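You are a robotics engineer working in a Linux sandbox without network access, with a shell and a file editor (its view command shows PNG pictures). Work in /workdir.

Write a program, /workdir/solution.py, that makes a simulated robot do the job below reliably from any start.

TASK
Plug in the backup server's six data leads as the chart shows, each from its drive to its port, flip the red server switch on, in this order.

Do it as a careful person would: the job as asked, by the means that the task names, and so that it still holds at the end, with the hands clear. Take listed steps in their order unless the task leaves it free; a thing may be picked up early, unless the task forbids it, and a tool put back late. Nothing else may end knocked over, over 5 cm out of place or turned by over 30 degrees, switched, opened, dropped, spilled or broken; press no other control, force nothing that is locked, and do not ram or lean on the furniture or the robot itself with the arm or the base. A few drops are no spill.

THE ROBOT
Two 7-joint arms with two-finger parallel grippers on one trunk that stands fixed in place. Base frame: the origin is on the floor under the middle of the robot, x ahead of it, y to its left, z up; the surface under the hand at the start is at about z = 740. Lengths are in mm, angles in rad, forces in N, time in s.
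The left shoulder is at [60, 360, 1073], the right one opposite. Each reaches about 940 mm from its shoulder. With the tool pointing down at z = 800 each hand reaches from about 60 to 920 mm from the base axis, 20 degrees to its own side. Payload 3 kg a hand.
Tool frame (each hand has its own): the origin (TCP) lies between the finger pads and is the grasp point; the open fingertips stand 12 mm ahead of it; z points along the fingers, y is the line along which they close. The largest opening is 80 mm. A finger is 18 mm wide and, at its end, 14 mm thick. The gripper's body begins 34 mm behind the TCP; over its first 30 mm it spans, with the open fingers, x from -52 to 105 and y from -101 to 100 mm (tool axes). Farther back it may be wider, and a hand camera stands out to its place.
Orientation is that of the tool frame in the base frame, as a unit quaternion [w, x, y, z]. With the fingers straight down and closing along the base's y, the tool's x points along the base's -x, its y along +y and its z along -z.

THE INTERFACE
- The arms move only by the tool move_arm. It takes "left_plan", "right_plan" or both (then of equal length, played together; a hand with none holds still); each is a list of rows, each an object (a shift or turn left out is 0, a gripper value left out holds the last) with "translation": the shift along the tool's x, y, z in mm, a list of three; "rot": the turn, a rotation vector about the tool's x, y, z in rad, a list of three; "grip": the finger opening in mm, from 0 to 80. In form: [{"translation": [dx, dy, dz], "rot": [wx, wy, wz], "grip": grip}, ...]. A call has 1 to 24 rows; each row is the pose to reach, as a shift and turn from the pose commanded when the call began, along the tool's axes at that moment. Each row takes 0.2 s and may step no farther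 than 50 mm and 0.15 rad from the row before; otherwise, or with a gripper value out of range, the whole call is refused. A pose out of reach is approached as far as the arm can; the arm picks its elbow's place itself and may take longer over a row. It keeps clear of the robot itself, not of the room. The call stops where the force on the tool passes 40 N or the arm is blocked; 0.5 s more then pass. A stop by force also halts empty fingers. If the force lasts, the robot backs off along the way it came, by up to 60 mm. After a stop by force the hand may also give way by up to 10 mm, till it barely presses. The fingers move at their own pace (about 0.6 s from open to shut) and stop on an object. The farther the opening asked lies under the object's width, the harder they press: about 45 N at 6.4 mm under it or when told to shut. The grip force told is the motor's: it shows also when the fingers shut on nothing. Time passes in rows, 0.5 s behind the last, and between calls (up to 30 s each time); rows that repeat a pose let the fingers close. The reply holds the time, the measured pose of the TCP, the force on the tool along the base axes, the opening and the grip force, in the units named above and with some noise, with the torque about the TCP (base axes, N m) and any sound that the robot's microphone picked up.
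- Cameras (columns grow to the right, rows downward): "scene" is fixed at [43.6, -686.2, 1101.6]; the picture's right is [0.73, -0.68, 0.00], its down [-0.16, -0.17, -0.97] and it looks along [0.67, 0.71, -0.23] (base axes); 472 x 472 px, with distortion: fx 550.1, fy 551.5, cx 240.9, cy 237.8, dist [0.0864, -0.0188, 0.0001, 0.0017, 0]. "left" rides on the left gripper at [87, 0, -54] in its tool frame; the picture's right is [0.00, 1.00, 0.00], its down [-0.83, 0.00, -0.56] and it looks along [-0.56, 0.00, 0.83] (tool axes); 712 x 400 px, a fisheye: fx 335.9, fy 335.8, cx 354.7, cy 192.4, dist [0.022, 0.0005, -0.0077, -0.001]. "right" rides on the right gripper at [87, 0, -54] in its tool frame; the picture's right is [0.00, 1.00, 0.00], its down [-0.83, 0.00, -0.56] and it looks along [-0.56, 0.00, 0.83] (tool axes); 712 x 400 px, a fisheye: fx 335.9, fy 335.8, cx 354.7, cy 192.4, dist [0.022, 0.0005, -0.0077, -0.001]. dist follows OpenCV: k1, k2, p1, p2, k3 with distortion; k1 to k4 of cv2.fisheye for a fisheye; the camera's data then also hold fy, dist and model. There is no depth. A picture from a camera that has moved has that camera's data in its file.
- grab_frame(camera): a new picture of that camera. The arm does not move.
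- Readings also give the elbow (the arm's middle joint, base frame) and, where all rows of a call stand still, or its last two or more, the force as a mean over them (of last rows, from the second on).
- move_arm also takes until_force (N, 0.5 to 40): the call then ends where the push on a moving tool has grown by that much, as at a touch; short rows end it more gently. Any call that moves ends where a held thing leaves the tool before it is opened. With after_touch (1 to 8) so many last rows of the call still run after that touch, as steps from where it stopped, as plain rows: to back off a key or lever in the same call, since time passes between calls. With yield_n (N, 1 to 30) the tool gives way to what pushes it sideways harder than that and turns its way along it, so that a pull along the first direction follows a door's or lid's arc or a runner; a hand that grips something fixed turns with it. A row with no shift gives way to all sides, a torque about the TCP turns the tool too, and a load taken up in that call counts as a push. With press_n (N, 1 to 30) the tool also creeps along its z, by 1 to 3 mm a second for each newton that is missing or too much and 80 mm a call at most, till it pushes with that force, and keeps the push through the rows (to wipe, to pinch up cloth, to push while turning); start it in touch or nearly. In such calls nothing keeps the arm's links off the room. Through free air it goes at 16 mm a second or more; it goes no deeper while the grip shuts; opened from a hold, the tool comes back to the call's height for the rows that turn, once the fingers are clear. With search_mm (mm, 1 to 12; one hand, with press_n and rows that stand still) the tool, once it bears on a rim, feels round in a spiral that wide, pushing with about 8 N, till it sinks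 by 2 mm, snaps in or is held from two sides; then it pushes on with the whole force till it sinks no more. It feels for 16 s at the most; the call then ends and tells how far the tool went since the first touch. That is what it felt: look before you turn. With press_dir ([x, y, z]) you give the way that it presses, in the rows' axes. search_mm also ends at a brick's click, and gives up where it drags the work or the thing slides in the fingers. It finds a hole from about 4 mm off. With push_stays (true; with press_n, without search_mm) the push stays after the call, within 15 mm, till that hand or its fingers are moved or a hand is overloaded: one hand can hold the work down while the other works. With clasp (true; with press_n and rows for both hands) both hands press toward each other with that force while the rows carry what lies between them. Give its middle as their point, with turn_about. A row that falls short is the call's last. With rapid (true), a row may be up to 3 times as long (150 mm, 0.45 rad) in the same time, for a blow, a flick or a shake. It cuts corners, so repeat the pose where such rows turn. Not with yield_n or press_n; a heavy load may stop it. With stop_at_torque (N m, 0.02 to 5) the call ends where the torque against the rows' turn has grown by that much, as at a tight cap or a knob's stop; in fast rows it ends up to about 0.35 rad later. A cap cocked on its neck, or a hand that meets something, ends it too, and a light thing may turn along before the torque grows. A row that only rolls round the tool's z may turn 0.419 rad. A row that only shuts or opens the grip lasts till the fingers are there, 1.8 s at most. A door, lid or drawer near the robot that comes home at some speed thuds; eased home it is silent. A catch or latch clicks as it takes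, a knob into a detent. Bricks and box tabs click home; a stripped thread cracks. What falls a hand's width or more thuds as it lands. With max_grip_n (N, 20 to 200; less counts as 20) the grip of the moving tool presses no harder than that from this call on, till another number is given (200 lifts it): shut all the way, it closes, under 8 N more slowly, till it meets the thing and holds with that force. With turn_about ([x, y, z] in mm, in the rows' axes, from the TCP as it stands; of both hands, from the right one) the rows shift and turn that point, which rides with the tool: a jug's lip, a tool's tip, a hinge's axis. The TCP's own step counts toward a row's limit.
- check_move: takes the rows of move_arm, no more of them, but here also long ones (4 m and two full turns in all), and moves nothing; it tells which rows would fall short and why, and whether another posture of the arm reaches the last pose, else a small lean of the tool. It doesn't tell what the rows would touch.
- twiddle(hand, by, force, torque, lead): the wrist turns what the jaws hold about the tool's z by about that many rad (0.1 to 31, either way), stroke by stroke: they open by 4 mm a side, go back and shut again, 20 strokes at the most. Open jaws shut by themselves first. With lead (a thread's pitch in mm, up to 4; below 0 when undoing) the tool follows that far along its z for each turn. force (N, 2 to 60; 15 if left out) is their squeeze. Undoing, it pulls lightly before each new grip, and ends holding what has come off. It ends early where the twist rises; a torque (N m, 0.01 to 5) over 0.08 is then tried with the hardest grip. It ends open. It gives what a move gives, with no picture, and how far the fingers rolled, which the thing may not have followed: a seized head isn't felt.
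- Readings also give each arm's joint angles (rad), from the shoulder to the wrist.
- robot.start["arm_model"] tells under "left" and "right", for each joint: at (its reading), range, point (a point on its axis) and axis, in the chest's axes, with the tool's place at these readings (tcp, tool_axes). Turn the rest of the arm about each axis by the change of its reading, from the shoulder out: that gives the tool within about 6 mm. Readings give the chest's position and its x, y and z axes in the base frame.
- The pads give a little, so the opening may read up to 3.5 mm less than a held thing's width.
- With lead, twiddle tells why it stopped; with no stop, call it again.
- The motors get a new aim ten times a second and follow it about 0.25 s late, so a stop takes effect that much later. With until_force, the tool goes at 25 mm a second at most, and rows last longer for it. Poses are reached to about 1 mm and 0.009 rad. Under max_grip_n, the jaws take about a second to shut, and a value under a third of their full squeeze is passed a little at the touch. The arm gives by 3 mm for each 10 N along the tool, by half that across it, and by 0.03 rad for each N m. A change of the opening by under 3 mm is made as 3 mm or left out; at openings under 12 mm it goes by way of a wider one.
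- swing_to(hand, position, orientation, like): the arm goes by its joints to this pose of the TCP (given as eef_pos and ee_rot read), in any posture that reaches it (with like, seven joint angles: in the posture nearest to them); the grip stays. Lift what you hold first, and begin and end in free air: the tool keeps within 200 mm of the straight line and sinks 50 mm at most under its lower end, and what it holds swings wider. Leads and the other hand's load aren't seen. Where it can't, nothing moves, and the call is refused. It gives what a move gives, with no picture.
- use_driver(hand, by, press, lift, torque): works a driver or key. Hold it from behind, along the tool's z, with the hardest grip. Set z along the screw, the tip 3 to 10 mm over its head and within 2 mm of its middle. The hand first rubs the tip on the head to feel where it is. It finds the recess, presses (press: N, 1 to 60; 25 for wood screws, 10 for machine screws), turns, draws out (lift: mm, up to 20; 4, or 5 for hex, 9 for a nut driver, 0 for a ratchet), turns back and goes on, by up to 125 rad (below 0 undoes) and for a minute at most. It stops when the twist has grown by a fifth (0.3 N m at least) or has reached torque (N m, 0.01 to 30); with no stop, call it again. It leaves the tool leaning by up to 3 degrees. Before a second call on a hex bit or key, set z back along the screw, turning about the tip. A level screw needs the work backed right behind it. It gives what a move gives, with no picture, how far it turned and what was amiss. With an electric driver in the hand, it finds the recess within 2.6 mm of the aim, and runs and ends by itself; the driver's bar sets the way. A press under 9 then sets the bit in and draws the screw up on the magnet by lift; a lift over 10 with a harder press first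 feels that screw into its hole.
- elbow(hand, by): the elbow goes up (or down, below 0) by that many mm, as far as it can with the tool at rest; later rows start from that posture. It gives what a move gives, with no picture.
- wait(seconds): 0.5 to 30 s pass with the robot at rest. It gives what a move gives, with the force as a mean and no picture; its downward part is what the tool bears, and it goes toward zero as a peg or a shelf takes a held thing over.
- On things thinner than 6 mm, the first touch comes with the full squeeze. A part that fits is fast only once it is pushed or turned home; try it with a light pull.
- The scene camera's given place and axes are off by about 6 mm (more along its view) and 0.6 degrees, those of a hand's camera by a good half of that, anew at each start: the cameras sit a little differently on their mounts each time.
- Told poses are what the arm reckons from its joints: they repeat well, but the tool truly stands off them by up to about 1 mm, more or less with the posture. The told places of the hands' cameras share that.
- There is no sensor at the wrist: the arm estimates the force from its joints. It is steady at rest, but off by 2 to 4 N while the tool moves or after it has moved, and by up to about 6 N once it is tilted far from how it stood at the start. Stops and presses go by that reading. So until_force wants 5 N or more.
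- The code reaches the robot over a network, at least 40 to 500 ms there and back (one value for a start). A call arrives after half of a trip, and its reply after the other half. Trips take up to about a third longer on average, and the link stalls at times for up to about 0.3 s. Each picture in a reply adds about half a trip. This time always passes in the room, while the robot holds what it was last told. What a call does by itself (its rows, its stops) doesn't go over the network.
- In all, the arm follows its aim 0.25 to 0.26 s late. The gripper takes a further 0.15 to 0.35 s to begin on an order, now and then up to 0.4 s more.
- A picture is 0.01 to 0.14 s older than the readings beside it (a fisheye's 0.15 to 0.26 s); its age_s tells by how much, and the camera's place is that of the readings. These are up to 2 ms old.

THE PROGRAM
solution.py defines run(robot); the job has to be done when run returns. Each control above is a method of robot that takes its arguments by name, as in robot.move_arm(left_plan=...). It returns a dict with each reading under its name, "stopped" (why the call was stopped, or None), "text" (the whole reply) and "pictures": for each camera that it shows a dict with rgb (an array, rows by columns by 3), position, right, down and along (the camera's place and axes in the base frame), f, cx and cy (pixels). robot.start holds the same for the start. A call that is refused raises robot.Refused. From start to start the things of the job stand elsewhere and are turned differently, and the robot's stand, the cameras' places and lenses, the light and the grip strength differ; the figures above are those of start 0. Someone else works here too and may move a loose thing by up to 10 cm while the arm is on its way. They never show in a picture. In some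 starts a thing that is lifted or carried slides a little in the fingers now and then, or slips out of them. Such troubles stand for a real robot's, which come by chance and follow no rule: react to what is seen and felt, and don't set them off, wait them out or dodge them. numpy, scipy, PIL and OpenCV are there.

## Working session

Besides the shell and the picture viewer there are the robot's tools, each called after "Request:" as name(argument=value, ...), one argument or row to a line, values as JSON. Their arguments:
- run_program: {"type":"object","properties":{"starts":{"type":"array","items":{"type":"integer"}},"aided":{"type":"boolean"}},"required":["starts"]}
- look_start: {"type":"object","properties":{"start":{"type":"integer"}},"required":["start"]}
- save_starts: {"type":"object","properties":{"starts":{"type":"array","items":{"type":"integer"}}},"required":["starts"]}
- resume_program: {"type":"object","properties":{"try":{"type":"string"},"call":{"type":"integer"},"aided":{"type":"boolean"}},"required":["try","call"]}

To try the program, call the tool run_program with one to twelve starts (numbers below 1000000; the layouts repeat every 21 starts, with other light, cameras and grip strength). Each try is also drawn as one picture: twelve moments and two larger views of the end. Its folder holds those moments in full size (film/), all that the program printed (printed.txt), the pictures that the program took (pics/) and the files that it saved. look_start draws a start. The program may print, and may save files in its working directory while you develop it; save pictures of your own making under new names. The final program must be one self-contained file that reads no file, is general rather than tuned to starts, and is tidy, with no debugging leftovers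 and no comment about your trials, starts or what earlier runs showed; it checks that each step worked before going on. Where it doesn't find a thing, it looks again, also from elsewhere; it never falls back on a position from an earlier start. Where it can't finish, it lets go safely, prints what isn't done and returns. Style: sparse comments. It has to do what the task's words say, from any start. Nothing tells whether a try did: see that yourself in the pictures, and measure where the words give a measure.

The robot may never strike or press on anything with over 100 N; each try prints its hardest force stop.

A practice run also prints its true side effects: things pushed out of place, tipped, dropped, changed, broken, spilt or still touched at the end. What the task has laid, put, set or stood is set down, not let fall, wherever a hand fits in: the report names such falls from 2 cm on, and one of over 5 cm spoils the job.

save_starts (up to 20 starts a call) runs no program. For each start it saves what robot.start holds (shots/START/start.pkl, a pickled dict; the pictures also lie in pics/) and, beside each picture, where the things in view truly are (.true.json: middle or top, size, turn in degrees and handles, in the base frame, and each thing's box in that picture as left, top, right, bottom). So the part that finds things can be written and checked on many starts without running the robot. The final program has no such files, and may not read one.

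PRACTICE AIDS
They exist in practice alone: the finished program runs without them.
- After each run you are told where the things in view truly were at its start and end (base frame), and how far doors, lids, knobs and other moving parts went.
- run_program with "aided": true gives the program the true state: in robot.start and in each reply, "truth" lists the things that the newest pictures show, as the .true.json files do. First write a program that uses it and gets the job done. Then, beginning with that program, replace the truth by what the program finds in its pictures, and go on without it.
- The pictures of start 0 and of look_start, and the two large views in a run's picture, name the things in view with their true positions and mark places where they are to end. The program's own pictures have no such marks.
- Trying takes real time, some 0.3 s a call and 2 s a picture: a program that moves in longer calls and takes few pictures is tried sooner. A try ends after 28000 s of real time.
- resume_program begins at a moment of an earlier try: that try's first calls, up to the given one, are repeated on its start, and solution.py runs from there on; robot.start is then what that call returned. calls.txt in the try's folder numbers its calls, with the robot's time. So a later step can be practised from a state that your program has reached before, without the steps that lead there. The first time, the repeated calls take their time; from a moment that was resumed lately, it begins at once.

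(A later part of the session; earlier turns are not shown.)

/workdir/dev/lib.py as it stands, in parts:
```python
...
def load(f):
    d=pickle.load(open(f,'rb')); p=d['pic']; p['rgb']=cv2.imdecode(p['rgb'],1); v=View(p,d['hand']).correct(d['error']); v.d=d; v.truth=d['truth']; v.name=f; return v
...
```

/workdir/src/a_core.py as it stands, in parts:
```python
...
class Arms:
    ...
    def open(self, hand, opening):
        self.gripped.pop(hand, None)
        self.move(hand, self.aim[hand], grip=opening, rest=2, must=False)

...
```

```bash
cd /workdir && cat src/b_server.py
```

```text
# The server's own axes: from the middle of the port row back to the drives, to the left, and up.
ROW = 100.0 - 40.0 * np.arange(6)
PORTS = [np.array([0.0, v, 779.7]) for v in ROW]
DRIVES = [np.array([137.9, v, 858.0]) for v in ROW]
ROCKER = np.array([-80.0, -124.8, 782.0])
LAMP = np.array([-83.1, -97.4, 774.0])
PORT_LABELS = [(np.array([-29.0, v, 767.7]), 12.3 * X, 11.3 * Y) for v in ROW]
TOP_LABELS = [(np.array([107.4, v, 856.7]), 13.1 * X, 10.8 * Y) for v in ROW]
FRONT_LABELS = [(np.array([94.5, v, 834.4]), 13.3 * Z, 10.4 * Y) for v in ROW]
RIMS = [(slot, 6.9 * X, 3.1 * Y) for slot in PORTS + DRIVES]
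SERVER_BOXES = [((-60, -150, 740), (178, 150, 770)), ((-98, -146, 740), (-52, -84, 786)),
                ((-14, -112, 740), (14, 112, 781)), ((80, -122, 740), (176, 122, 822)),
                ((93, -111, 740), (165, 111, 858))]
CHART_LEAN = 22 * DEG
CHART_ROWS = 37.0 * np.arange(5, -1, -1)


def outlines(rectangles, count=4):
    """Points along the rectangles' sides, each with the way inward, the way along and the face's normal."""
    rows = []
    for middle, a, b in rectangles:
        for side, along in ((a, b), (-a, b), (b, a), (-b, a)):
            rows += [(middle + side + s * along, unit(-side), unit(along), unit(np.cross(a, b)))
                     for s in np.linspace(-0.7, 0.7, count)]
    return np.array(rows).transpose(1, 0, 2)


def whiteness(view):
    return cv2.GaussianBlur(np.sqrt(view.rgb.min(2).astype(np.float32)), (0, 0), 0.6)


def find_edges(view, image, frame, model, reach, ridge=False):
    """Where a model's outlines truly run in the picture: points, pixels and the normals there."""
    points, (inward, along, face) = frame(model[0]), model[1:] @ frame.R.T
    uv = view.project(points)
    tangent = unit(view.project(points + 0.5 * along) - uv)
    normal = tangent[:, ::-1] * [-1, 1]
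    normal *= np.sign(((view.project(points + 0.5 * inward) - uv) * normal).sum(1, keepdims=True))
    steps = np.arange(-reach - 1.5, reach + 1.51, 0.25)
    line = uv[:, None] + steps[:, None] * normal[:, None]
    cut = np.mean([sample(image, line + k * tangent[:, None]) for k in (-1, 0, 1)], 0)
    answer = 1.5 * (2 * cut[:, 6:-6] - cut[:, 12:] - cut[:, :-12]) if ridge else cut[:, 10:-2] - cut[:, 2:-10]
    best = answer.argmax(1)
    good = (answer.max(1) > 1.5) & (best > 0) & (best < answer.shape[1] - 1) & view.inside(uv, reach + 3)
    good &= (unit(view.pos - points) * face).sum(1) > 0.3
    return points[good], (uv + steps[6:-6][best][:, None] * normal)[good], normal[good]


def edge_terms(view, frame, points, uv, normal):
    """The edges' misfits, with their slopes for a nudge of the frame and of the camera."""
    misfit = ((view.project(points) - uv) * normal).sum(1)
    g = np.einsum("nij,nj->ni", view.slope(points), normal)
    by_frame = np.c_[g, np.cross(points - frame.origin, g)]
    by_camera = -np.c_[g @ view.R, np.cross(points - view.pos, g) @ view.R]
    return misfit, by_frame, by_camera


LABEL_EDGES = outlines(PORT_LABELS + TOP_LABELS + FRONT_LABELS)
RIM_EDGES = outlines(RIMS)


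def server_terms(view, image, server, reach):
    found = [find_edges(view, image, server, LABEL_EDGES, reach)]
    if reach < 4:
        found.append(find_edges(view, image, server, RIM_EDGES, reach, ridge=True))
    return edge_terms(view, server, *map(np.concatenate, zip(*found)))


def spot_server(views):
    """The server's rough place, by its green board and row of white labels."""
    corner, size, pitch = np.array([1000.0, 560.0, 768.0]), (374, 280), 3.0
    cols, rows = np.meshgrid(np.arange(-60, 61), np.arange(-45, 46))
    best = 0.0, None
    for view in views:
        rgb = view.rgb.astype(np.float32)
        green = np.clip(((rgb[..., 1] - rgb[..., [0, 2]].max(2)) / (rgb[..., 1] + 10) - 0.08) * 8, 0, 1)
        maps = [view.flat(corner, -pitch * Y, -pitch * X, size, m) for m in (green, whiteness(view) / 16)]
        for yaw in np.arange(-30, 31, 3) * DEG:
            u, v, _ = np.moveaxis(np.stack([-pitch * rows, -pitch * cols, 0 * rows], -1) @ turn(Z * yaw), -1, 0)
            board = (abs(u - 4) < 50) & (abs(v) < 130)
            ring = (abs(u - 4) < 66) & (abs(v) < 146) & ~board
            strip = (abs(u + 29) < 12) & (abs(v) < 130)
            label = strip & (abs(wrap(v - 20, 40)) < 11)
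            board &= ~label
            scores = [cv2.filter2D(m, -1, (a / a.sum() - b / b.sum()).astype(np.float32))
                      for m, a, b in ((maps[0], board, ring | label), (maps[1], label, strip & ~label))]
            score = np.minimum(scores[0], 0.5) * np.maximum(scores[1], 0) * (scores[0] > 0)
            row, col = np.unravel_index(score.argmax(), score.shape)
            if score[row, col] > best[0]:
                best = score[row, col], Frame((corner - pitch * (row * X + col * Y)) * [1, 1, 0], turn(Z * yaw))
    return best[1] if best[0] > 0.03 else None


def align_server(views, server, span=15):
    """Shift and turn the server's frame till its labels lie on those in the pictures."""
    points, inward = LABEL_EDGES[:2]
    grid = np.arange(-span, span + 1, 2.5)
    shifts = np.array([[a, b, 0] for a in grid for b in grid])
    images = [whiteness(view) for view in views]
    best = -np.inf, server
    for spin in np.arange(-4.5, 5, 1.5) * DEG:
        frame = server.nudged(0, Z * spin)
        score = sum(sign * sample(image, view.project(frame(points + sign * 2.5 * inward)[::2] + shifts[:, None])).sum(1)
                    for view, image in zip(views, images) for sign in (1, -1))
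        if score.max() > best[0]:
            best = score.max(), frame.nudged(shifts[score.argmax()], 0 * Z)
    return best[1]


def calibrate(views, server):
    """Fit the server's place and how both cameras sit on their hands; also tells the share of edges that fit."""
    images = [whiteness(view) for view in views]
    spread = np.r_[30, 30, 2, 1e-4, 1e-4, 0.1, [2.5, 2.5, 4.5, 0.006, 0.006, 0.006] * 2,
                   [0.5, 0.5, 0.5, 0.002, 0.002, 0.002] * len(views)]
    x = np.zeros(len(spread))
    for reach in (12, 9, 7, 5, 3.5, 3, 2.5, 2, 2):
        frame = server.nudged(x[:3], x[3:6])
        slopes, misfits = [], []
        for i, (view, image) in enumerate(zip(views, images)):
            mount, own = 6 + 6 * HANDS.index(view.hand) + np.arange(6), 18 + 6 * i + np.arange(6)
            misfit, by_frame, by_camera = server_terms(view.correct(x[mount] + x[own]), image, frame, reach)
            J = np.zeros((len(misfit), len(x)))
            J[:, :6], J[:, mount], J[:, own] = by_frame, by_camera, by_camera
            slopes.append(J)
            misfits.append(misfit)
        x = x + solve(np.vstack(slopes), np.concatenate(misfits), x, spread, reach / 4)
    share = min((abs(m) < 1).sum() for m in misfits) / LABEL_EDGES.shape[1]
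    return server.nudged(x[:3], x[3:6]), {"left": x[6:12], "right": x[12:18]}, share


def solve(J, misfit, x, spread, tolerance):
    """The change of x that best removes the misfits, with outliers played down and x kept near zero."""
    J, change = J * spread, np.zeros(len(x))
    for scale in (3 * tolerance, 1.5 * tolerance, tolerance):
        weight = 1 / (1 + ((misfit + J @ change) / scale) ** 2)
        change = -np.linalg.solve(J.T @ (J * weight[:, None]) + np.eye(len(x)), J.T @ (weight * misfit) + x / spread)
    return change * spread


def refit_server(view, server):
    """The server as this one picture shows it, and how many of its edges fit."""
    image, x = whiteness(view), np.zeros(6)
    spread = np.array([1.5, 1.5, 1.0, 0.003, 0.003, 0.005])
    start = Frame(server(60, 0, 810), server.R)
    for reach in (7, 5, 3, 2.5, 2):
        moved = start.nudged(x[:3], x[3:])
        frame = Frame(moved(-60, 0, -810), moved.R)
        misfit, J, _ = server_terms(view, image, frame, reach)
        J[:, 3:] += np.cross(frame.origin - moved.origin, J[:, :3])
        x = x + solve(J, misfit, x, spread, reach / 4)
    return frame, int((abs(misfit) < 1).sum())


def chart_frame(x, y, yaw):
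    """The chart's axes: into the board, to the left and up along it, from the middle of its last row."""
    return Frame([x, y, TABLE + 111], turn(Z * yaw) @ turn(Y * CHART_LEAN))


BAR_EDGES = outlines([(row * Z, 12.5 * Z, 113.3 * Y) for row in CHART_ROWS], 8) * np.array([1, -1, 1, 1])[:, None, None]


def find_chart(view, server):
    """The chart's frame by its six bars, or None."""
    image = whiteness(view)
    rgb = cv2.GaussianBlur(view.rgb, (0, 0), 1.2).astype(np.float32)
    tint = (rgb.max(2) - rgb.min(2)) / (rgb.max(2) + 20)
    bars = np.array([[0, v, row] for row in CHART_ROWS for v in (-100, -70, 70, 100)])
    gaps = np.array([[0, v, row + up] for row in CHART_ROWS for v, up in ((-85, 18.5), (85, -18.5), (-124, 0), (124, 0))])
    places = server(np.array([[u, v, 0] for u in range(180, 460, 6) for v in range(-360, 361, 8)]))
    best = -np.inf, None
    for yaw in np.arange(-20, 21, 5) * DEG:
        frame = chart_frame(0, 0, yaw)
        on, off = (view.project(frame(p) + places[:, None]) for p in (bars, gaps))
        score = (sample(tint, on) - sample(tint, off) + sample(image, off) / 32).mean(1)
        if score.max() > best[0]:
            best = score.max(), frame.nudged(places[score.argmax()], 0 * Z)
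    x, spread = np.zeros(6), np.array([20, 20, 2, 1e-3, 0.01, 0.1])
    for reach in (6, 5, 4, 3, 2, 2):
        chart = best[1].nudged(x[:3], x[3:])
        misfit, J, _ = edge_terms(view, chart, *find_edges(view, image, chart, BAR_EDGES, reach))
        x = x + solve(J, misfit, x, spread, reach / 4)
    return chart if (abs(misfit) < 1).sum() > 90 else None


def glyph(view, frame, middle, up, left):
    """A printed sign, cut to its ink and scaled to a fixed size."""
    up, left = frame.R @ up, frame.R @ left
    patch = view.flat(frame(middle) + up + left, -left / 32, -up / 32, (65, 65)).astype(np.float32).mean(2)
    dark, paper = np.percentile(patch, [3, 80])
    ink = np.clip((paper - patch) / max(paper - dark, 1), 0, 1)
    _, parts, stats, _ = cv2.connectedComponentsWithStats((ink > 0.5).astype(np.uint8))
    if len(stats) < 2:
        return np.zeros(24 * 16)
    x, y, w, h = stats[1 + stats[1:, 4].argmax(), :4]
    ink = cv2.GaussianBlur(cv2.resize(ink[y:y + h, x:x + w], (16, 24), interpolation=cv2.INTER_AREA), (0, 0), 1)
    return unit((ink - ink.mean()).ravel())


def read_chart(view, chart, label_views, server):
    """The chart's rows as (colour, drive, port), by matching its signs with the labels; None if unclear."""
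    columns = []
    for v, labels in ((151.5, FRONT_LABELS), (-151.0, PORT_LABELS)):
        signs = np.array([glyph(view, chart, np.array([0, v, row]), 17.5 * Z, 17.5 * Y) for row in CHART_ROWS])
        likeness = np.max([signs @ np.array([glyph(seen, server, m, 0.88 * up, 0.8 * left) for m, up, left in labels]).T
                           for seen in label_views], 0)
        columns.append(linear_sum_assignment(-likeness)[1].tolist())
        if likeness[range(6), columns[-1]].min() < 0.5:
            return None
    maps = {colour: hue_map(view.rgb, colour) for colour in HUES}
    colours = []
    for row in CHART_ROWS:
        uv = view.project(chart(np.array([[0, v, row] for v in (-100, -85, -70, 70, 85, 100)])))
        share = {colour: sample(image, uv).mean() for colour, image in maps.items()}
        colours.append(max(share, key=share.get) if max(share.values()) > 0.4 else "white")
    return list(zip(colours, *columns)) if len(set(colours)) == 6 else None
```

```bash
cd /workdir && cat src/c_plug.py
```

```text
# A plug's own axes: from the middle of its body along its width, its thickness, and toward its tip.
SIGNS = np.array([[a, b, c] for a in (-1, 1) for b in (-1, 1) for c in (-1, 1)])
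BODY = np.vstack([SIGNS * half for half in ([8.5, 5, 11], [7.5, 6, 11], [7.5, 5, 12])])
BLADE = SIGNS * [6.1, 2.3, 4.5] + 16.5 * Z
TAIL = ((-14, 3.3), (-17, 2.8), (-22, 2.0), (-26, 2.0))
TIP, SEAT = 21.0, 8.0


def silhouette(view, corners):
    """Points along a convex part's outline in a picture, with the outward normals there."""
    uv = view.project(corners).astype(np.float32)
    ring = cv2.convexHull(uv, returnPoints=False)[:, 0]
    points, normals = [], []
    for a, b in zip(ring, np.roll(ring, -1)):
        count = int(np.linalg.norm(corners[b] - corners[a]) / 2)
        points += [corners[a] + (k + 0.5) / count * (corners[b] - corners[a]) for k in range(count)]
        normals += [(uv[b] - uv[a])[::-1] * [1, -1]] * count
    return np.array(points), unit(normals)


def plug_outline(view, plug, blade=False):
    """The outline of a plug's body and tail, and of its blade if asked."""
    across = unit(np.cross(plug.R[:, 2], plug.origin - view.pos))
    sideways = unit(view.project(plug.origin + across) - view.project(plug.origin))
    tail = np.array([plug(along * Z) + sign * radius * across for along, radius in TAIL for sign in (1, -1)])
    root = np.array([plug(along * Z) + sign * 4.5 * across for along in (-12, -30) for sign in (1, -1)])
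    parts = [(*silhouette(view, plug(BODY)), (root, plug(BLADE))), (tail, np.array([sideways, -sideways] * len(TAIL)), (plug(BODY),))]
    if blade:
        parts.append((*silhouette(view, plug(BLADE)), (plug(BODY),)))
    shown = [~np.any([within(view.project(other), view.project(points) + 1.5 * normals) for other in others], 0)
             for points, normals, others in parts]
    return [np.vstack([part[k][keep] for part, keep in zip(parts, shown)]) for k in (0, 1)]


def within(corners, uv):
    """Which pixels lie in the corners' convex hull."""
    hull = cv2.convexHull(corners.astype(np.float32))[:, 0]
    normals = (np.roll(hull, -1, 0) - hull)[:, ::-1] * [1, -1]
    return (((uv[:, None] - hull) * normals).sum(-1) <= 0).all(1)


def plug_edges(view, image, plug, reach, keep=None):
    """The outline's points, where their edges lie in the image, the normals and the edges' strengths."""
    points, normals = plug_outline(view, plug, image.ndim == 3)
    if keep:
        shown = keep(points)
        points, normals = points[shown], normals[shown]
    uv = view.project(points)
    steps = np.arange(-reach - 1.5, reach + 1.51, 0.5)
    cut = sample(image, uv[:, None] + steps[:, None] * normals[:, None])
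    drop = (cut[:, :-6] + cut[:, 1:-5] + cut[:, 2:-4] - cut[:, 4:-2] - cut[:, 5:-1] - cut[:, 6:]) / 3
    if drop.ndim == 3:
        drop = np.linalg.norm(drop, axis=2)
    steps = steps[3:-3]
    best = (drop * (1 - 0.3 * (steps / reach) ** 2)).argmax(1)
    near = np.maximum(drop, 0) ** 2 * (abs(steps - steps[best][:, None]) <= 1) + 1e-12
    offset = (near * steps).sum(1) / near.sum(1)
    return points, uv + offset[:, None] * normals, normals, drop[range(len(best)), best] * view.inside(uv)


def fit_plug(sights, start, spread, reaches=(7, 5, 4, 3, 2, 2), keep=None):
    """Fit a plug to (view, image) pairs; also tells, for each, the share of the outline that is seen there."""
    basis, x = np.kron(np.eye(2), start.R), np.zeros(6)
    for reach in reaches:
        plug = start.nudged(*(basis @ x).reshape(2, 3))
        slopes, misfits, shares = [], [], []
        for view, image in sights:
            points, uv, normals, strength = plug_edges(view, image, plug, reach, keep)
            misfit, J, _ = edge_terms(view, plug, points, uv, normals)
            slopes.append(J[strength > 0.25] @ basis)
            misfits.append(misfit[strength > 0.25])
            shares.append(np.mean(np.clip(2 * strength, 0, 1) / (1 + (misfit / 1.2) ** 4)))
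        x = x + solve(np.vstack(slopes), np.concatenate(misfits), x, np.array(spread), reach / 3)
    return start.nudged(*(basis @ x).reshape(2, 3)), np.array(shares)


def contrast(view):
    """The picture scaled so that any plain edge counts as one."""
    return cv2.GaussianBlur(np.sqrt(view.rgb.astype(np.float32)), (0, 0), 0.7) / 2


def table_map(view, colour):
    """How much each pixel looks like a lead of this colour lying on the table."""
    if colour != "white":
        return hue_map(view.rgb, colour)
    rgb = cv2.GaussianBlur(view.rgb, (0, 0), 0.7)
    rise = np.log((rgb.min(2) + 8.0) / (cv2.medianBlur(rgb.min(2), 81) + 8.0)).astype(np.float32)
    top = np.maximum(cv2.dilate(rise, np.ones((5, 5))), 0.2)
    return np.clip(2 * rise / top - 0.4, 0, 1) * (rgb.min(2) > 0.7 * rgb.max(2))


def edge_map(view, colour):
    """Planes in which a plug's outline shows against any background."""
    return contrast(view) if colour == "white" else np.dstack([contrast(view), 0.7 * hue_map(view.rgb, colour)])


def slide_plug(view, image, plug, shifts, keep=None):
    """The plug moved by that of the shifts which lays its outline best on the edges."""
    points, normals = plug_outline(view, plug, True)
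    shown = keep(points) if keep else slice(None)
    uv, normals = view.project(points[shown] + shifts[:, None]), normals[shown]
    strength = np.linalg.norm(sample(image, uv - normals) - sample(image, uv + normals), axis=-1)
    return plug.nudged(shifts[np.sqrt(np.minimum(strength, 1.5)).mean(1).argmax()], 0 * Z)


def lattice(*axes):
    return np.stack(np.meshgrid(*axes), -1).reshape(-1, len(axes))


def change_map(view, empty):
    """How much each pixel differs from a picture of the same place without the plug."""
    pixels = np.stack(np.meshgrid(*map(np.arange, view.rgb.shape[1::-1])), -1)
    uv = empty.project(view.pos + 500 * view.rays(pixels)).astype(np.float32)
    now, then = (cv2.GaussianBlur(v.rgb.astype(np.float32), (0, 0), 0.8) + 5 for v in (view, empty))
    then = cv2.remap(then, uv[..., 0], uv[..., 1], cv2.INTER_LINEAR, borderMode=cv2.BORDER_REPLICATE)
    then *= np.median(now / then, (0, 1))
    box = np.ones((3, 3))
    sure = np.maximum(now - cv2.dilate(then, box), cv2.erode(then, box) - now).max(2)
    change = np.linalg.norm(now - then, axis=2)
    level = np.maximum(cv2.dilate(change, np.ones((4, 4))), 14)
    return np.clip(2 * change / level - 0.5, 0, 1) * np.clip(cv2.dilate(cv2.blur(sure, (3, 3)), box) / 4 - 1, 0, 1)


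def lying_plugs(view, colour, allowed):
    """The plugs of a colour on the table, best first, as (share of the outline seen, frame)."""
    image = table_map(view, colour)
    corner, size, pitch = np.array([1000.0, 760.0, TABLE + 10]), (760, 370), 2.0
    flat = view.flat(corner, -pitch * Y, -pitch * X, size, image)
    cols, rows = np.meshgrid(np.arange(-21, 22), np.arange(-21, 22))
    turns = np.arange(0, 360, 15) * DEG
    scores = []
    for yaw in turns:
        a, w, _ = np.moveaxis(np.stack([-pitch * rows, -pitch * cols, 0 * rows], -1) @ turn(Z * yaw), -1, 0)
        body = (abs(a) < 10.5) & (abs(w) < 7)
        ring = (abs(w) > 13) & (abs(w) < 19) & (abs(a) < 20) | (a > 27) & (a < 34) & (abs(w) < 14)
        tail = (a < -15) & (a > -34) & (abs(w) < 2.5)
        bank = (a < -20) & (a > -34) & (abs(w) > 7) & (abs(w) < 13)
        fat, thin = (cv2.filter2D(flat, -1, (on / on.sum() - off / off.sum()).astype(np.float32))
                     for on, off in ((body, ring), (tail, bank)))
        scores.append(np.maximum(fat, 0) * np.clip(thin + 0.3, 0, 1))
    cols, rows = np.meshgrid(*map(np.arange, size))
    places = corner - pitch * (rows[..., None] * X + cols[..., None] * Y)
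    score, found = np.max(scores, 0) * allowed(places), []
    for _ in range(5):
        at = np.unravel_index(score.argmax(), score.shape)
        if score[at] < 0.2:
            break
        axis = turn(Z * turns[np.argmax([s[at] for s in scores])]) @ X
        start = Frame(places[at] - 4 * Z, np.array([np.cross(Z, axis), Z, axis]).T)
        scale = view.f[0] / np.linalg.norm(start.origin - view.pos)
        reaches = [max(2, round(mm * scale)) for mm in (5, 4, 3, 2, 1)]
        plug, shares = fit_plug([(view, image)], start, [5, 0.7, 5, 0.03, 0.3, 0.03], reaches)
        found.append((np.sqrt(score[at] * shares[0]), plug))
        score[np.linalg.norm(places - places[at], axis=2) < 20] = 0
    return sorted(found, key=lambda f: -f[0])


def hanging_plug(masks, edges, near, span):
    """The plug that hangs about there, and the shares of its outline seen in each picture."""
    places = near + lattice(*[np.arange(-s, s + 1, 3.0) for s in span])
    cords, vote = [], 0
    for view, image in masks:
        scale = view.f[0] / np.linalg.norm(near - view.pos)
        small, wide, large = (cv2.blur(image, (int(a * scale), int(b * scale))) for a, b in ((13, 22), (40, 22), (30, 60)))
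        cords.append(cv2.GaussianBlur(image, (0, 0), 1.5 * scale) - cv2.GaussianBlur(image, (0, 0), 6 * scale))
        vote = vote + sample(small - 0.6 * wide - 0.6 * large, view.project(places))
    axes = unit(lattice(*[np.arange(-1.2, 1.21, 0.08)] * 2, [-1]))
    starts = []
    for _ in range(6):
        at = vote.argmax()
        tails = places[at] - axes[:, None] * np.array([20, 27, 34])[:, None]
        cord = sum(sample(c, view.project(tails)).mean(1) for (view, _), c in zip(masks, cords))
        starts.append((vote[at] + 1.5 * cord.max(), places[at], axes[cord.argmax()]))
        vote[np.linalg.norm(places - places[at], axis=1) < 15] = -np.inf
    spread, fits = [10, 10, 10, 0.3, 0.3, 0.5], []
    for _, place, axis in sorted(starts, key=lambda s: -s[0])[:2]:
        width = unit(np.cross(Y, axis))
        R = np.array([width, np.cross(axis, width), axis]).T
        for twist in np.arange(0, 180, 22.5) * DEG:
            rough, _ = fit_plug(masks, Frame(place, R @ turn(Z * twist)), spread[:5] + [0.05], (7, 5, 4))
            fits.append(fit_plug(edges, rough, spread, (4, 3, 2, 2)))
    return fit_plug(edges, max(fits, key=lambda f: f[1].sum())[0], spread, (3, 2, 2, 2))
```

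```bash
cd /workdir && cat dev/rec.py dev/ex10.py dev/build.sh dev/ed.py dev/lib.py dev/lg.sh dev/show.py dev/tr.py; ls dev runs; nproc; free -g; df -h /workdir
```

```text
import pickle as _pk, time as _time, traceback as _tb
np.set_printoptions(precision=1,suppress=True,linewidth=200)
_n=[0]; TAG=['']; TRUTH=[None]; COL=['']; LAST=[None]
_log=open('log.txt','w',buffering=1)
def note(*a): _log.write('   # '+' '.join(map(str,a))+'\n')
def _look(self,hand):
    r=self.robot.grab_frame(camera=hand); p=dict(r['pictures'][hand]); v=View(p,hand).correct(self.error[hand])
    p['rgb']=cv2.imencode('.png',v.rgb)[1]; _n[0]+=1; TRUTH[0]=v.truth=r.get('truth'); v.name=f'{_n[0]:03d}{hand[0]}_{COL[0][:1]}{TAG[0]}'
    L=LAST[0]; held={h:(f.origin,f.R) for h,f in L.held.items()} if L else {}
    _pk.dump(dict(pic=p,hand=hand,error=self.error[hand],truth=v.truth,poses={h:self.pose(h) for h in HANDS},widths={h:self.width(h) for h in HANDS},time=self.read['time'],colour=COL[0],held=held,spot=L.spot if L else None,wide={h:e.wide for h,e in L.ends.items()} if L else None),open(v.name+'.pk','wb'))
    return v
Arms.look=_look
def things(name): return [t for t in TRUTH[0] or [] if t['name']==name]
def versus(plug):
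    ts=things(COL[0]+' plug')
    if not ts: return 'no truth'
    c=plug(0.5*Z); t=min(ts,key=lambda t:np.linalg.norm(t['centre']-c)); w=plug.R[:,0]
    return f"d{(c-t['centre']).round(1)} yaw{wrap(np.arctan2(w[1],w[0])-t['yaw']*DEG,np.pi)/DEG:.0f} tilt{np.arccos(np.clip(-plug.R[2,2],-1,1))/DEG:.0f}/{t['tilt']}"
_call=Arms.call; _calls=[0]
def _logged(self,name,**a):
    try: return _call(self,name,**a)
    finally:
        r=self.read; hs=[h for h in HANDS if h+'_plan' in a or a.get('hand')==h]
        extra=[l for l in r['text'].split('\n') if not l.startswith(('left_','right_','chest','time','left joints','right joints'))]
        for h in hs or ['']:
            if h:
                p,R=self.pose(h)
                _log.write(f"{r['time']:6.1f} {COL[0][:1]}{TAG[0]} {name[:4]} {h[0]} p{p.round().astype(int)} hd{heading_of(R)/DEG:.0f} ln{np.arccos(np.clip(-R[2,2],-1,1))/DEG:.0f} w{self.width(h)} F{np.round(r[h+'_wrist_force']).astype(int)} el{np.round(r[h+'_elbow']).astype(int)} q{np.round(r[h+'_joint angles'],1)} {' | '.join(extra)}\n")
            else: _log.write(f"{r['time']:6.1f} {TAG[0]} {name} {' | '.join(extra)}\n")
Arms.call=_logged
def _tagged(cls,name):
    f=getattr(cls,name)
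    def g(self,*a,**k):
        old=TAG[0]; TAG[0]=name
        if cls is Lead: COL[0]=self.colour; LAST[0]=self
        try:
            r=f(self,*a,**k)
            if name=='hanging': note('HANG',_n[0],(r[0].origin-self.spot).round(),versus(r[0]))
            if name=='inspect':
                h=a[0]; off=self.ends[h].grip.inner(self.held[h]); note('HELD',_n[0],h,'off',off.origin.round(1),'lean',round(np.arctan2(self.held[h].R[0,2],self.held[h].R[2,2])/DEG),'w',self.arms.width(h),self.ready(h),versus(self.arms.tool_of(r).carry(self.held[h])))
            if name=='twist_for': note('TWIST',round(r/DEG))
            if name=='between_fingers': note('AROUND',_n[0],'moved',(grip_axes(self.arms.aim[a[0]][1],self.ends[a[0]].grip)@(r.origin-a[1].origin)).round(1),versus(r))
            if name=='press': note('PRESS',a[1:],k,r,'depth',round(self.depth(a[0]),1))
            if name=='on_table': note('TABLE',_n[0],[(p.origin[:2].round().tolist(),versus(p)) for p in r])
            if name=='survey':
                _pk.dump(dict(server=(self.server.origin,self.server.R),chart=(self.chart.origin,self.chart.R),error=self.arms.error,mount=self.arms.mount,rows=r),open('state.pk','wb'))
            return r
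        except Setback as e:
            if not hasattr(e,'seen'): e.seen=1; note('SETBACK',name,e)
            raise
        finally: TAG[0]=old
    setattr(cls,name,g)
for _name in [n for n in 'on_table search pick hoist hanging twist_for between_fingers catch inspect let_hang to_drive to_port press insert leave withdraw unplug verify set_down'.split() if hasattr(Lead,n)]: _tagged(Lead,_name)
for _name in [n for n in 'survey switch_on'.split() if hasattr(Room,n)]: _tagged(Room,_name)
_fit=fit_plug; SH=[None]
_hp=hanging_plug
def hanging_plug(*a):
    r=_hp(*a); note('shares',r[1].round(2).tolist(),versus(r[0])); return r
_reach=Arms.reaches
def _reaches(self,hand,*poses):
    r=_reach(self,hand,*poses)
    if not r or _calls[0]<2: note('REACH',r,hand,poses[-1][0].round(),self.robot.check_move(**{hand+'_plan':self.rows(hand,poses)})['text'][:400].replace('\n',' | '))
    _calls[0]+=1
    return r
Arms.reaches=_reaches
def restore(robot,run,shot=None,row=None):
    """dev: rebuild the state of an earlier try"""
    d=_pk.load(open(f'/workdir/runs/{run}/state.pk','rb'))
    arms=Arms.__new__(Arms); arms.robot=robot; arms.read=robot.start; arms.aim={h:arms.pose(h) for h in HANDS}; arms.error=d['error']; arms.mount=d['mount']; arms.sounds=[]
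    arms.gripped={h:arms.width(h) for h in HANDS if 1<arms.width(h)<19}
    room=Room.__new__(Room); room.arms=arms; room.server=Frame(*d['server']); room.chart=Frame(*d['chart']); room.rows=d['rows']
    _pk.dump(d,open('state.pk','wb'))
    if shot is None: return room,None
    import glob; s=_pk.load(open(glob.glob(f'/workdir/runs/{run}/{shot:03d}*.pk')[0],'rb'))
    lead=Lead(room,*[r for r in d['rows'] if r[0]==s['colour']][0]); lead.held={h:Frame(*f) for h,f in s['held'].items()}; LAST[0]=lead; COL[0]=lead.colour
    return room,lead
def run(robot):
    room=Room(robot)
    try:
        rows=room.survey()
        for k in (2,1,0,3,4,5):
            lead=Lead(room,*rows[k]); note('LEAD',rows[k],[e.wide for e in lead.ends.values()])
            if not lead.connect(): print('FAILED',rows[k]); break
    except Setback as e: print('SETBACK',COL[0],e)
    print(round(room.arms.read['time']))
#!/bin/bash
cd /workdir; cat src/[a-y]_*.py dev/rec.py "$@" > solution.py; python3 -m py_compile solution.py
def sub(f,*pairs):
    f='/workdir/'+f; s=open(f).read()
    for a,b in pairs:
        assert a in s,(f,a); s=s.replace(a,b)
    open(f,'w').write(s)
def between(f,a,b,new):
    f='/workdir/'+f; s=open(f).read(); i=s.index(a); j=s.index(b,i+1) if b else len(s)
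    open(f,'w').write(s[:i]+new+s[j:])
import glob,pickle,time,sys,os
exec(''.join(open(f).read() for f in sorted(glob.glob('/workdir/src/[a-y]_*.py'))))
np.set_printoptions(precision=2,suppress=True,linewidth=170)
def old(f,h=None): return View(pickle.load(open(f,'rb'))['pic'],h)

def load(f):
    d=pickle.load(open(f,'rb')); p=d['pic']; p['rgb']=cv2.imdecode(p['rgb'],1); v=View(p,d['hand']).correct(d['error']); v.d=d; v.truth=d['truth']; v.name=f; return v
def state(run):
    d=pickle.load(open(run+'/state.pk','rb')); return Frame(*d['server']),Frame(*d['chart']),d
def montage(ims,cols,out='v/a.png'):
    h=max(i.shape[0] for i in ims); w=max(i.shape[1] for i in ims)
    ims=[np.pad(i,((0,h-i.shape[0]),(0,w-i.shape[1]),(0,0))) for i in ims]
    while len(ims)%cols: ims.append(np.zeros_like(ims[0]))
    cv2.imwrite(out,np.vstack([np.hstack(ims[i:i+cols]) for i in range(0,len(ims),cols)])[...,::-1])
def shown(v,s=1):
    im=cv2.resize(np.ascontiguousarray(v.rgb[::-1,::-1]),None,fx=s,fy=s,interpolation=cv2.INTER_AREA); cv2.putText(im,v.name.split('/')[-1][:-3],(5,16),0,0.5,(255,255,0),1); return im
def draw(v,plug,half=60,s=3,img=None,col=(255,0,255)):
    c=v.project(plug.origin); x0,y0=np.clip((c-half).astype(int),0,np.array(v.rgb.shape[1::-1])-2*half)
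    src=v.rgb if img is None else np.repeat((img*255).astype(np.uint8)[...,None],3,2)
    im=cv2.resize(src[y0:y0+2*half,x0:x0+2*half],None,fx=s,fy=s,interpolation=cv2.INTER_CUBIC)
    for p in v.project(plug_outline(v,plug,True)[0]): cv2.circle(im,tuple((((p-[x0,y0])+.5)*s-.5).round().astype(int).tolist()),1,col,-1)
    return np.ascontiguousarray(im[::-1,::-1])
def versus(plug,truth,colour):
    ts=[t for t in truth or [] if t['name']==colour+' plug']
    if not ts: return 'no truth'
    c=plug(0.5*Z); t=min(ts,key=lambda t:np.linalg.norm(t['centre']-c)); w=plug.R[:,0]
    return f"d{(c-t['centre']).round(1)} yaw{wrap(np.arctan2(w[1],w[0])-t['yaw']*DEG,np.pi)/DEG:.0f} tilt{np.arccos(-plug.R[2,2])/DEG:.0f}/{t['tilt']}"
#!/bin/bash
# notes and unusual lines of a run's log
grep -E "^   #|stopped|short|heard|leant|elbo|refus" "$@" | grep -v "REACH True" | cut -c1-${W:-200}
exec(open('/workdir/dev/lib.py').read())
cols,s=int(sys.argv[1]),float(sys.argv[2])
montage([shown(load(f),s) for f in sys.argv[3:]],cols)
exec(open('/workdir/dev/lib.py').read())
for f in sys.argv[1:]:
    d=pickle.load(open(f,'rb')); ts=sorted([t for t in d['truth'] if t['name']==d['colour']+' plug'],key=lambda t:t['centre'][2])
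    print(f.split('/')[-1][:-3],round(d['time'],1),[(t['centre'],t['yaw'],t['tilt']) for t in ts])
dev:
ba.py
base.py
build.sh
cams17.pkl
chartpos.py
charts.npy
ed.py
ex1.py
ex10.py
ex11.py
ex2.py
ex3.py
ex4.py
ex5.py
ex6.py
ex7.py
ex8.py
ex9.py
fitmodel.py
k2.py
k3.py
k4.py
k5.py
k6.py
kin.py
lg.sh
lib.py
m1.py
m2.py
m3.py
m4.py
mont.py
rec.py
servers.npy
show.py
t1.py
t2.py
t3.py
t4.py
t5.py
tr.py
x0.npy

runs:
003_start0
004_start0
005_start0
006_start0
007_start17
008_start17
009_start17
010_start17
011_start17
012_start0
012_start17
012_start2
012_start3
013_start17
014_start17
016_start17
017_start1
017_start10
017_start12
017_start13
017_start5
017_start9
018_start1
018_start12
018_start5
018_start9
019_start1
020_start12
020_start5
021_start0
021_start17
022_start17
023_start0
023_start17
024_start0
024_start17
024_start8
2
               total        used        free      shared  buff/cache   available
Mem:               3           0           3           0           0           3
Swap:              0           0           0
Filesystem      Size  Used Avail Use% Mounted on
/dev/vda        252G  2.1G   80G   3% /
```

```bash
cd /workdir && ls runs/024_start0 | head -5; ls runs/024_start0 | grep -v pk; for s in 0 17 8; do echo == $s; grep -E "^   # (PRESS|LEAD|SETBACK)" runs/024_start$s/log.txt | cut -c1-110; done
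```

```text
001l_survey.pk
002r_survey.pk
003l_survey.pk
004l_survey.pk
005l_survey.pk
calls.txt
film.png
log.txt
printed.txt
solution.py
== 0
   # LEAD ('green', 2, 0) [True, False]
   # SETBACK to_drive the plug slipped out of the left hand
   # SETBACK catch a move ended early: out of reach
   # PRESS () {} False depth 0.4
   # PRESS () {'search_mm': 5} True depth 8.5
   # PRESS () {} False depth 0.3
   # PRESS () {'search_mm': 5} False depth 9.8
   # PRESS (0.08726646259971647,) {} False depth 9.4
   # PRESS (-0.17453292519943295,) {} False depth 8.8
   # PRESS (0.2617993877991494,) {} False depth 9.2
   # PRESS (-0.3490658503988659,) {} False depth 8.4
   # PRESS () {} True depth 9.0
   # LEAD ('yellow', 1, 3) [True, False]
   # SETBACK catch the yellow plug would not hang to suit
   # PRESS () {} True depth 9.4
   # PRESS () {} True depth 8.8
   # LEAD ('red', 0, 1) [True, False]
   # SETBACK catch a move ended early: out of reach
   # PRESS () {} True depth 9.6
   # PRESS () {} False depth 0.0
   # PRESS () {'search_mm': 5} True depth 8.5
   # LEAD ('blue', 3, 5) [True, False]
   # PRESS () {} True depth 8.9
   # PRESS () {} False depth 0.8
   # PRESS () {'search_mm': 5} True depth 9.6
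   # LEAD ('white', 4, 2) [True, False]
   # SETBACK pick the white plug was not taken
   # PRESS () {} False depth 0.6
   # PRESS () {'search_mm': 5} True depth 10.0
   # PRESS () {} True depth 7.2
   # LEAD ('purple', 5, 4) [True, False]
   # PRESS () {} False depth 0.6
   # PRESS () {'search_mm': 5} False depth 7.7
   # PRESS (0.08726646259971647,) {} False depth 8.0
   # PRESS (-0.17453292519943295,) {} True depth 8.2
   # PRESS () {} False depth 0.7
   # PRESS () {'search_mm': 5} True depth 9.5
== 17
   # LEAD ('green', 2, 0) [True, False]
   # SETBACK catch a move ended early: out of reach
   # SETBACK hanging a move ended early: out of reach
   # PRESS () {} False depth 6.3
   # PRESS (0.08726646259971647,) {} False depth 7.0
   # PRESS (-0.17453292519943295,) {} True depth 10.2
   # PRESS () {} False depth 1.0
   # PRESS () {'search_mm': 5} True depth 10.0
   # LEAD ('yellow', 1, 3) [True, False]
   # PRESS () {} True depth 9.1
   # PRESS () {} True depth 9.7
   # LEAD ('red', 0, 1) [True, False]
   # SETBACK pick the red plug was not taken
   # PRESS () {} True depth 9.4
   # PRESS () {} True depth 8.9
   # LEAD ('blue', 3, 5) [True, False]
   # PRESS () {} False depth 3.5
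   # PRESS (0.08726646259971647,) {} False depth 3.7
   # PRESS (-0.17453292519943295,) {} False depth 5.1
   # PRESS (0.2617993877991494,) {} True depth 9.7
   # PRESS () {} True depth 9.6
   # LEAD ('white', 4, 2) [True, False]
   # SETBACK pick the white plug was not taken
   # SETBACK pick the white plug was not taken
   # PRESS () {} True depth 10.0
   # PRESS () {} False depth 1.3
   # PRESS () {'search_mm': 5} True depth 9.8
   # LEAD ('purple', 5, 4) [True, False]
   # PRESS () {} False depth 0.8
   # PRESS () {'search_mm': 5} True depth 8.7
   # PRESS () {} True depth 9.5
== 8
   # LEAD ('green', 2, 0) [True, False]
   # SETBACK catch a move ended early: out of reach
   # PRESS () {} False depth -0.0
   # PRESS () {'search_mm': 5} True depth 8.7
   # PRESS () {} True depth 9.5
   # LEAD ('yellow', 1, 3) [True, False]
   # SETBACK pick the yellow plug was not taken
   # SETBACK catch a move ended early: out of reach
   # PRESS () {} True depth 8.6
   # PRESS () {} True depth 9.6
   # LEAD ('red', 0, 1) [True, False]
   # PRESS () {} True depth 8.9
   # PRESS () {} False depth 5.6
   # PRESS (0.08726646259971647,) {} False depth 5.8
   # PRESS (-0.17453292519943295,) {} False depth 8.1
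   # PRESS (0.2617993877991494,) {} True depth 9.6
   # LEAD ('blue', 3, 5) [True, False]
   # PRESS () {} True depth 8.8
   # PRESS () {} False depth 0.4
   # PRESS () {'search_mm': 5} True depth 9.4
   # LEAD ('white', 4, 2) [True, False]
   # PRESS () {} False depth -0.9
   # PRESS () {'search_mm': 5} False depth 7.7
   # PRESS (0.08726646259971647,) {} False depth 7.8
   # PRESS (-0.17453292519943295,) {} False depth 7.7
   # PRESS (0.2617993877991494,) {} False depth 8.0
   # PRESS (-0.3490658503988659,) {} False depth 7.3
   # PRESS () {} False depth -0.7
   # PRESS () {'search_mm': 5} False depth 7.8
   # PRESS (0.08726646259971647,) {} False depth 7.8
   # PRESS (-0.17453292519943295,) {} False depth 7.8
   # PRESS (0.2617993877991494,) {} False depth 8.1
   # PRESS (-0.3490658503988659,) {} False depth 7.8
   # PRESS () {} False depth -1.1
   # PRESS () {'search_mm': 5} False depth 7.7
   # PRESS (0.08726646259971647,) {} False depth 7.5
   # PRESS (-0.17453292519943295,) {} False depth 7.7
   # PRESS (0.2617993877991494,) {} False depth 7.5
   # PRESS (-0.3490658503988659,) {} False depth 7.3
   # SETBACK insert the white plug did not go in
   # PRESS () {} False depth -1.5
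   # PRESS () {'search_mm': 5} True depth 6.8
   # PRESS () {} False depth 1.8
   # PRESS () {'search_mm': 5} False depth 8.4
   # PRESS (0.08726646259971647,) {} False depth 8.9
   # PRESS (-0.17453292519943295,) {} True depth 10.5
   # LEAD ('purple', 5, 4) [True, False]
   # SETBACK catch a move ended early: out of reach
   # PRESS () {} True depth 8.4
   # PRESS () {} False depth 1.4
   # PRESS () {'search_mm': 5} False depth 2.1
   # PRESS (0.08726646259971647,) {} False depth 2.9
   # PRESS (-0.17453292519943295,) {} False depth 1.0
   # PRESS () {} False depth 0.9
   # PRESS () {'search_mm': 5} False depth 8.0
   # PRESS (0.08726646259971647,) {} False depth 8.8
   # PRESS (-0.17453292519943295,) {} True depth 10.0
```

```bash
cd /workdir && python3 - <<'E'
import json,glob
d=json.load(open(glob.glob('shots/0/*scene*.true.json')[0]) if glob.glob('shots/0/*scene*.true.json') else open(glob.glob('shots/0/pics/*scene*.true.json')[0]))
print(type(d))
ts=d if isinstance(d,list) else d.get('things',d)
for t in ts: print(json.dumps(t)[:420])
E
```

```text
<class 'dict'>
{"name": "red data lead", "centre": [552.0, 209.0, 743.0], "corners": [[617.0, 231.0, 742.0], [469.0, 236.0, 746.0], [462.0, 189.0, 746.0], [621.0, 193.0, 742.0]], "top_z": 746.0, "box": [64, 294, 132, 319]}
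{"name": "red plug", "centre": [449.0, 239.0, 746.0], "size": [17.0, 12.0, 41.0], "yaw": -98.0, "tilt": 90, "foot_top_z": [740.0, 752.0], "box": [40, 307, 64, 319]}
{"name": "red plug", "centre": [442.0, 192.0, 746.0], "size": [17.0, 12.0, 41.0], "yaw": -98.0, "tilt": 90, "foot_top_z": [740.0, 752.0], "box": [48, 315, 73, 327]}
{"name": "yellow data lead", "centre": [603.0, -272.0, 743.0], "corners": [[529.0, -224.0, 746.0], [512.0, -269.0, 746.0], [667.0, -306.0, 742.0], [678.0, -280.0, 742.0]], "top_z": 746.0, "box": [265, 367, 378, 408]}
{"name": "yellow plug", "centre": [510.0, -216.0, 746.0], "size": [17.0, 12.0, 41.0], "yaw": -112.0, "tilt": 90, "foot_top_z": [740.0, 752.0], "box": [235, 383, 266, 399]}
{"name": "yellow plug", "centre": [493.0, -261.0, 746.0], "size": [17.0, 12.0, 41.0], "yaw": -112.0, "tilt": 90, "foot_top_z": [740.0, 752.0], "box": [249, 400, 282, 418]}
{"name": "green data lead", "centre": [682.0, 455.0, 744.0], "corners": [[620.0, 521.0, 746.0], [603.0, 486.0, 746.0], [735.0, 407.0, 744.0], [749.0, 439.0, 742.0]], "top_z": 746.0, "box": [68, 261, 139, 270]}
{"name": "green plug", "centre": [603.0, 533.0, 746.0], "size": [17.0, 12.0, 41.0], "yaw": -125.0, "tilt": 90, "foot_top_z": [740.0, 752.0], "box": [50, 261, 68, 266]}
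{"name": "green plug", "centre": [587.0, 499.0, 746.0], "size": [17.0, 12.0, 41.0], "yaw": -128.0, "tilt": 90, "foot_top_z": [740.0, 752.0], "box": [49, 265, 69, 272]}
{"name": "blue data lead", "centre": [778.0, -306.0, 743.0], "corners": [[837.0, -269.0, 742.0], [688.0, -311.0, 746.0], [703.0, -356.0, 746.0], [848.0, -306.0, 742.0]], "top_z": 746.0, "box": [388, 335, 445, 379]}
{"name": "blue plug", "centre": [669.0, -317.0, 746.0], "size": [17.0, 12.0, 41.0], "yaw": -71.0, "tilt": 90, "foot_top_z": [740.0, 752.0], "box": [376, 369, 394, 387]}
{"name": "blue plug", "centre": [684.0, -363.0, 746.0], "size": [17.0, 12.0, 41.0], "yaw": -71.0, "tilt": 90, "foot_top_z": [740.0, 752.0], "box": [413, 378, 431, 396]}
{"name": "white data lead", "centre": [703.0, 378.0, 744.0], "corners": [[763.0, 413.0, 748.0], [617.0, 386.0, 746.0], [618.0, 343.0, 746.0], [774.0, 378.0, 745.0]], "top_z": 748.0, "box": [97, 260, 158, 281]}
{"name": "white plug", "centre": [597.0, 381.0, 746.0], "size": [17.0, 12.0, 41.0], "yaw": -78.0, "tilt": 90, "foot_top_z": [740.0, 752.0], "box": [79, 274, 97, 283]}
{"name": "white plug", "centre": [597.0, 341.0, 746.0], "size": [17.0, 12.0, 41.0], "yaw": -84.0, "tilt": 90, "foot_top_z": [740.0, 752.0], "box": [88, 278, 106, 287]}
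{"name": "purple data lead", "centre": [582.0, -53.0, 743.0], "corners": [[653.0, -32.0, 742.0], [494.0, -36.0, 746.0], [498.0, -84.0, 746.0], [652.0, -65.0, 742.0]], "top_z": 746.0, "box": [161, 339, 208, 362]}
```

```bash
cd /workdir && grep -nE " wpress| winsert|# (PRESS|HELD)" runs/024_start8/log.txt | awk '/wpress|winsert/{f=1} f' | head -60 | cut -c1-330 | sed -E 's/ el\[[^]]*\] q\[[^]]*\]//'
```

```text
556: 967.0 winsert move r p[628   7 888] hd93 ln51 w17.1 F[ 0 -1  1] 
557: 969.1 wpress move r p[628   6 887] hd93 ln51 w17.1 F[-6 -3 24] 
558:   # PRESS () {} False depth -0.9
559: 978.8 wpress move r p[628  -2 878] hd94 ln53 w17.1 F[2 0 1] the right tool went since the first touch: [0.3, -8.6, -8.7] | stopped in row 7 (right hand): it sank and bears again, or is held from two sides; the commanded pose is now the measured one
560:   # PRESS () {'search_mm': 5} False depth 7.7
561: 981.0 wpress move r p[629   0 878] hd94 ln48 w17.1 F[-4 -4 24] 
562:   # PRESS (0.08726646259971647,) {} False depth 7.8
563: 983.2 wpress move r p[630  -4 877] hd94 ln58 w17.1 F[-1 -2 24] 
564:   # PRESS (-0.17453292519943295,) {} False depth 7.7
565: 985.5 wpress move r p[630   2 878] hd94 ln43 w17.1 F[ 0 -2 26] 
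566:   # PRESS (0.2617993877991494,) {} False depth 8.0
567: 987.7 wpress move r p[631  -6 877] hd94 ln63 w17.1 F[ 1  1 28] 
568:   # PRESS (-0.3490658503988659,) {} False depth 7.3
569: 988.9 winsert move r p[630  -7 877] hd94 ln63 w17.1 F[3 0 4] 
570: 990.1 winsert move r p[629  -7 891] hd94 ln62 w17.1 F[ 2 -1  0] 
571: 991.8 winsert move r p[628   7 906] hd93 ln51 w17.1 F[ 1 -1  0] 
572:   # HELD 177 right off [ 0.3 -1.2 -1.3] lean 51 w 17.1 True d[0.6 4.9 0.1] yaw-1 tilt0/2
573: 994.0 winsert move r p[628   8 887] hd93 ln51 w17.1 F[ 2 -2  2] 
574: 996.2 wpress move r p[628   7 886] hd93 ln51 w17.1 F[-5 -4 24] 
575:   # PRESS () {} False depth -0.7
576:1005.9 wpress move r p[631   0 878] hd94 ln52 w17.1 F[ 0 -2  1] the right tool went since the first touch: [2.5, -7.8, -8.6] | stopped in row 7 (right hand): it sank and bears again, or is held from two sides; the commanded pose is now the measured one
577:   # PRESS () {'search_mm': 5} False depth 7.8
578:1008.1 wpress move r p[631   1 878] hd94 ln48 w17.1 F[-5 -5 25] 
579:   # PRESS (0.08726646259971647,) {} False depth 7.8
580:1010.2 wpress move r p[631  -3 877] hd94 ln58 w17.1 F[-3 -2 25] 
581:   # PRESS (-0.17453292519943295,) {} False depth 7.8
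582:1012.4 wpress move r p[631   2 878] hd94 ln43 w17.1 F[-7 -6 28] 
583:   # PRESS (0.2617993877991494,) {} False depth 8.1
584:1014.6 wpress move r p[632  -5 876] hd94 ln63 w17.1 F[-2 -2 28] 
585:   # PRESS (-0.3490658503988659,) {} False depth 7.8
586:1015.8 winsert move r p[630  -6 876] hd94 ln62 w17.1 F[ 2 -1  4] 
587:1017.0 winsert move r p[629  -6 890] hd94 ln62 w17.1 F[ 2 -2  2] 
588:1018.6 winsert move r p[628   7 905] hd93 ln51 w17.1 F[ 3  0 -1] 
589:   # HELD 178 right off [ 0.3 -1.9 -2. ] lean 51 w 17.1 True d[0.3 4.9 0.4] yaw-1 tilt0/3
590:1020.9 winsert move r p[628   8 886] hd93 ln51 w17.1 F[ 4 -1  2] 
591:1023.1 wpress move r p[628   8 886] hd93 ln51 w17.1 F[-1 -3 25] 
592:   # PRESS () {} False depth -1.1
593:1032.9 wpress move r p[632   0 877] hd94 ln53 w17.1 F[0 2 0] the right tool went since the first touch: [2.9, -8.5, -8.6] | stopped in row 7 (right hand): it sank and bears again, or is held from two sides; the commanded pose is now the measured one
594:   # PRESS () {'search_mm': 5} False depth 7.7
595:1035.0 wpress move r p[632   1 877] hd95 ln48 w17.1 F[-6 -4 25] 
596:   # PRESS (0.08726646259971647,) {} False depth 7.5
597:1037.2 wpress move r p[633  -3 876] hd95 ln58 w17.1 F[-4 -3 26] 
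598:   # PRESS (-0.17453292519943295,) {} False depth 7.7
599:1039.4 wpress move r p[632   2 878] hd95 ln43 w17.1 F[-4 -4 26] 
600:   # PRESS (0.2617993877991494,) {} False depth 7.5
601:1041.6 wpress move r p[634  -5 876] hd95 ln63 w17.1 F[-2 -3 27] 
602:   # PRESS (-0.3490658503988659,) {} False depth 7.3
603:1042.8 winsert move r p[629  -6 876] hd94 ln62 w17.1 F[ 1 -3  4] 
604:1044.0 winsert move r p[630  -6 890] hd94 ln62 w17.1 F[ 1 -2  0] 
605:1045.6 winsert move r p[629   9 905] hd93 ln51 w17.1 F[ 1 -1  0] 
613:   # HELD 179 right off [ 0.2 -2.1 -2.7] lean 51 w 17.1 True d[0.2 4.1 0.6] yaw-0 tilt0/3
614:1058.1 winsert move r p[629   9 886] hd93 ln51 w17.1 F[ 2 -1  2] 
615:1060.3 wpress move r p[629   9 886] hd93 ln51 w17.1 F[-4 -3 24] 
616:   # PRESS () {} False depth -1.5
617:1068.6 wpress move r p[626  14 877] hd93 ln52 w17.1 F[2 0 0] the right tool went since the first touch: [-2.8, 5.2, -8.5] | heard: snap | stopped in row 7 (right hand): it sank and bears again, or is held from two sides; the commanded pose is now the measured one
618:   # PRESS () {'search_mm': 5} True depth 6.8
619:1069.8 winsert move r p[626  14 877] hd93 ln52 w17.1 F[-2 -1  3] 
626:   # HELD 181 left off [-3.3  0.6  0.1] lean 46 w 11.2 True d[-0.5  0.3 -1.8] yaw-0 tilt1/4
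627:1088.7 winsert move l p[476  82 811] hd3 ln47 w11.2 F[-2 -2  2] 
628:1090.9 wpress move l p[476  82 807] hd3 ln47 w11.2 F[-1  1 26] 
```

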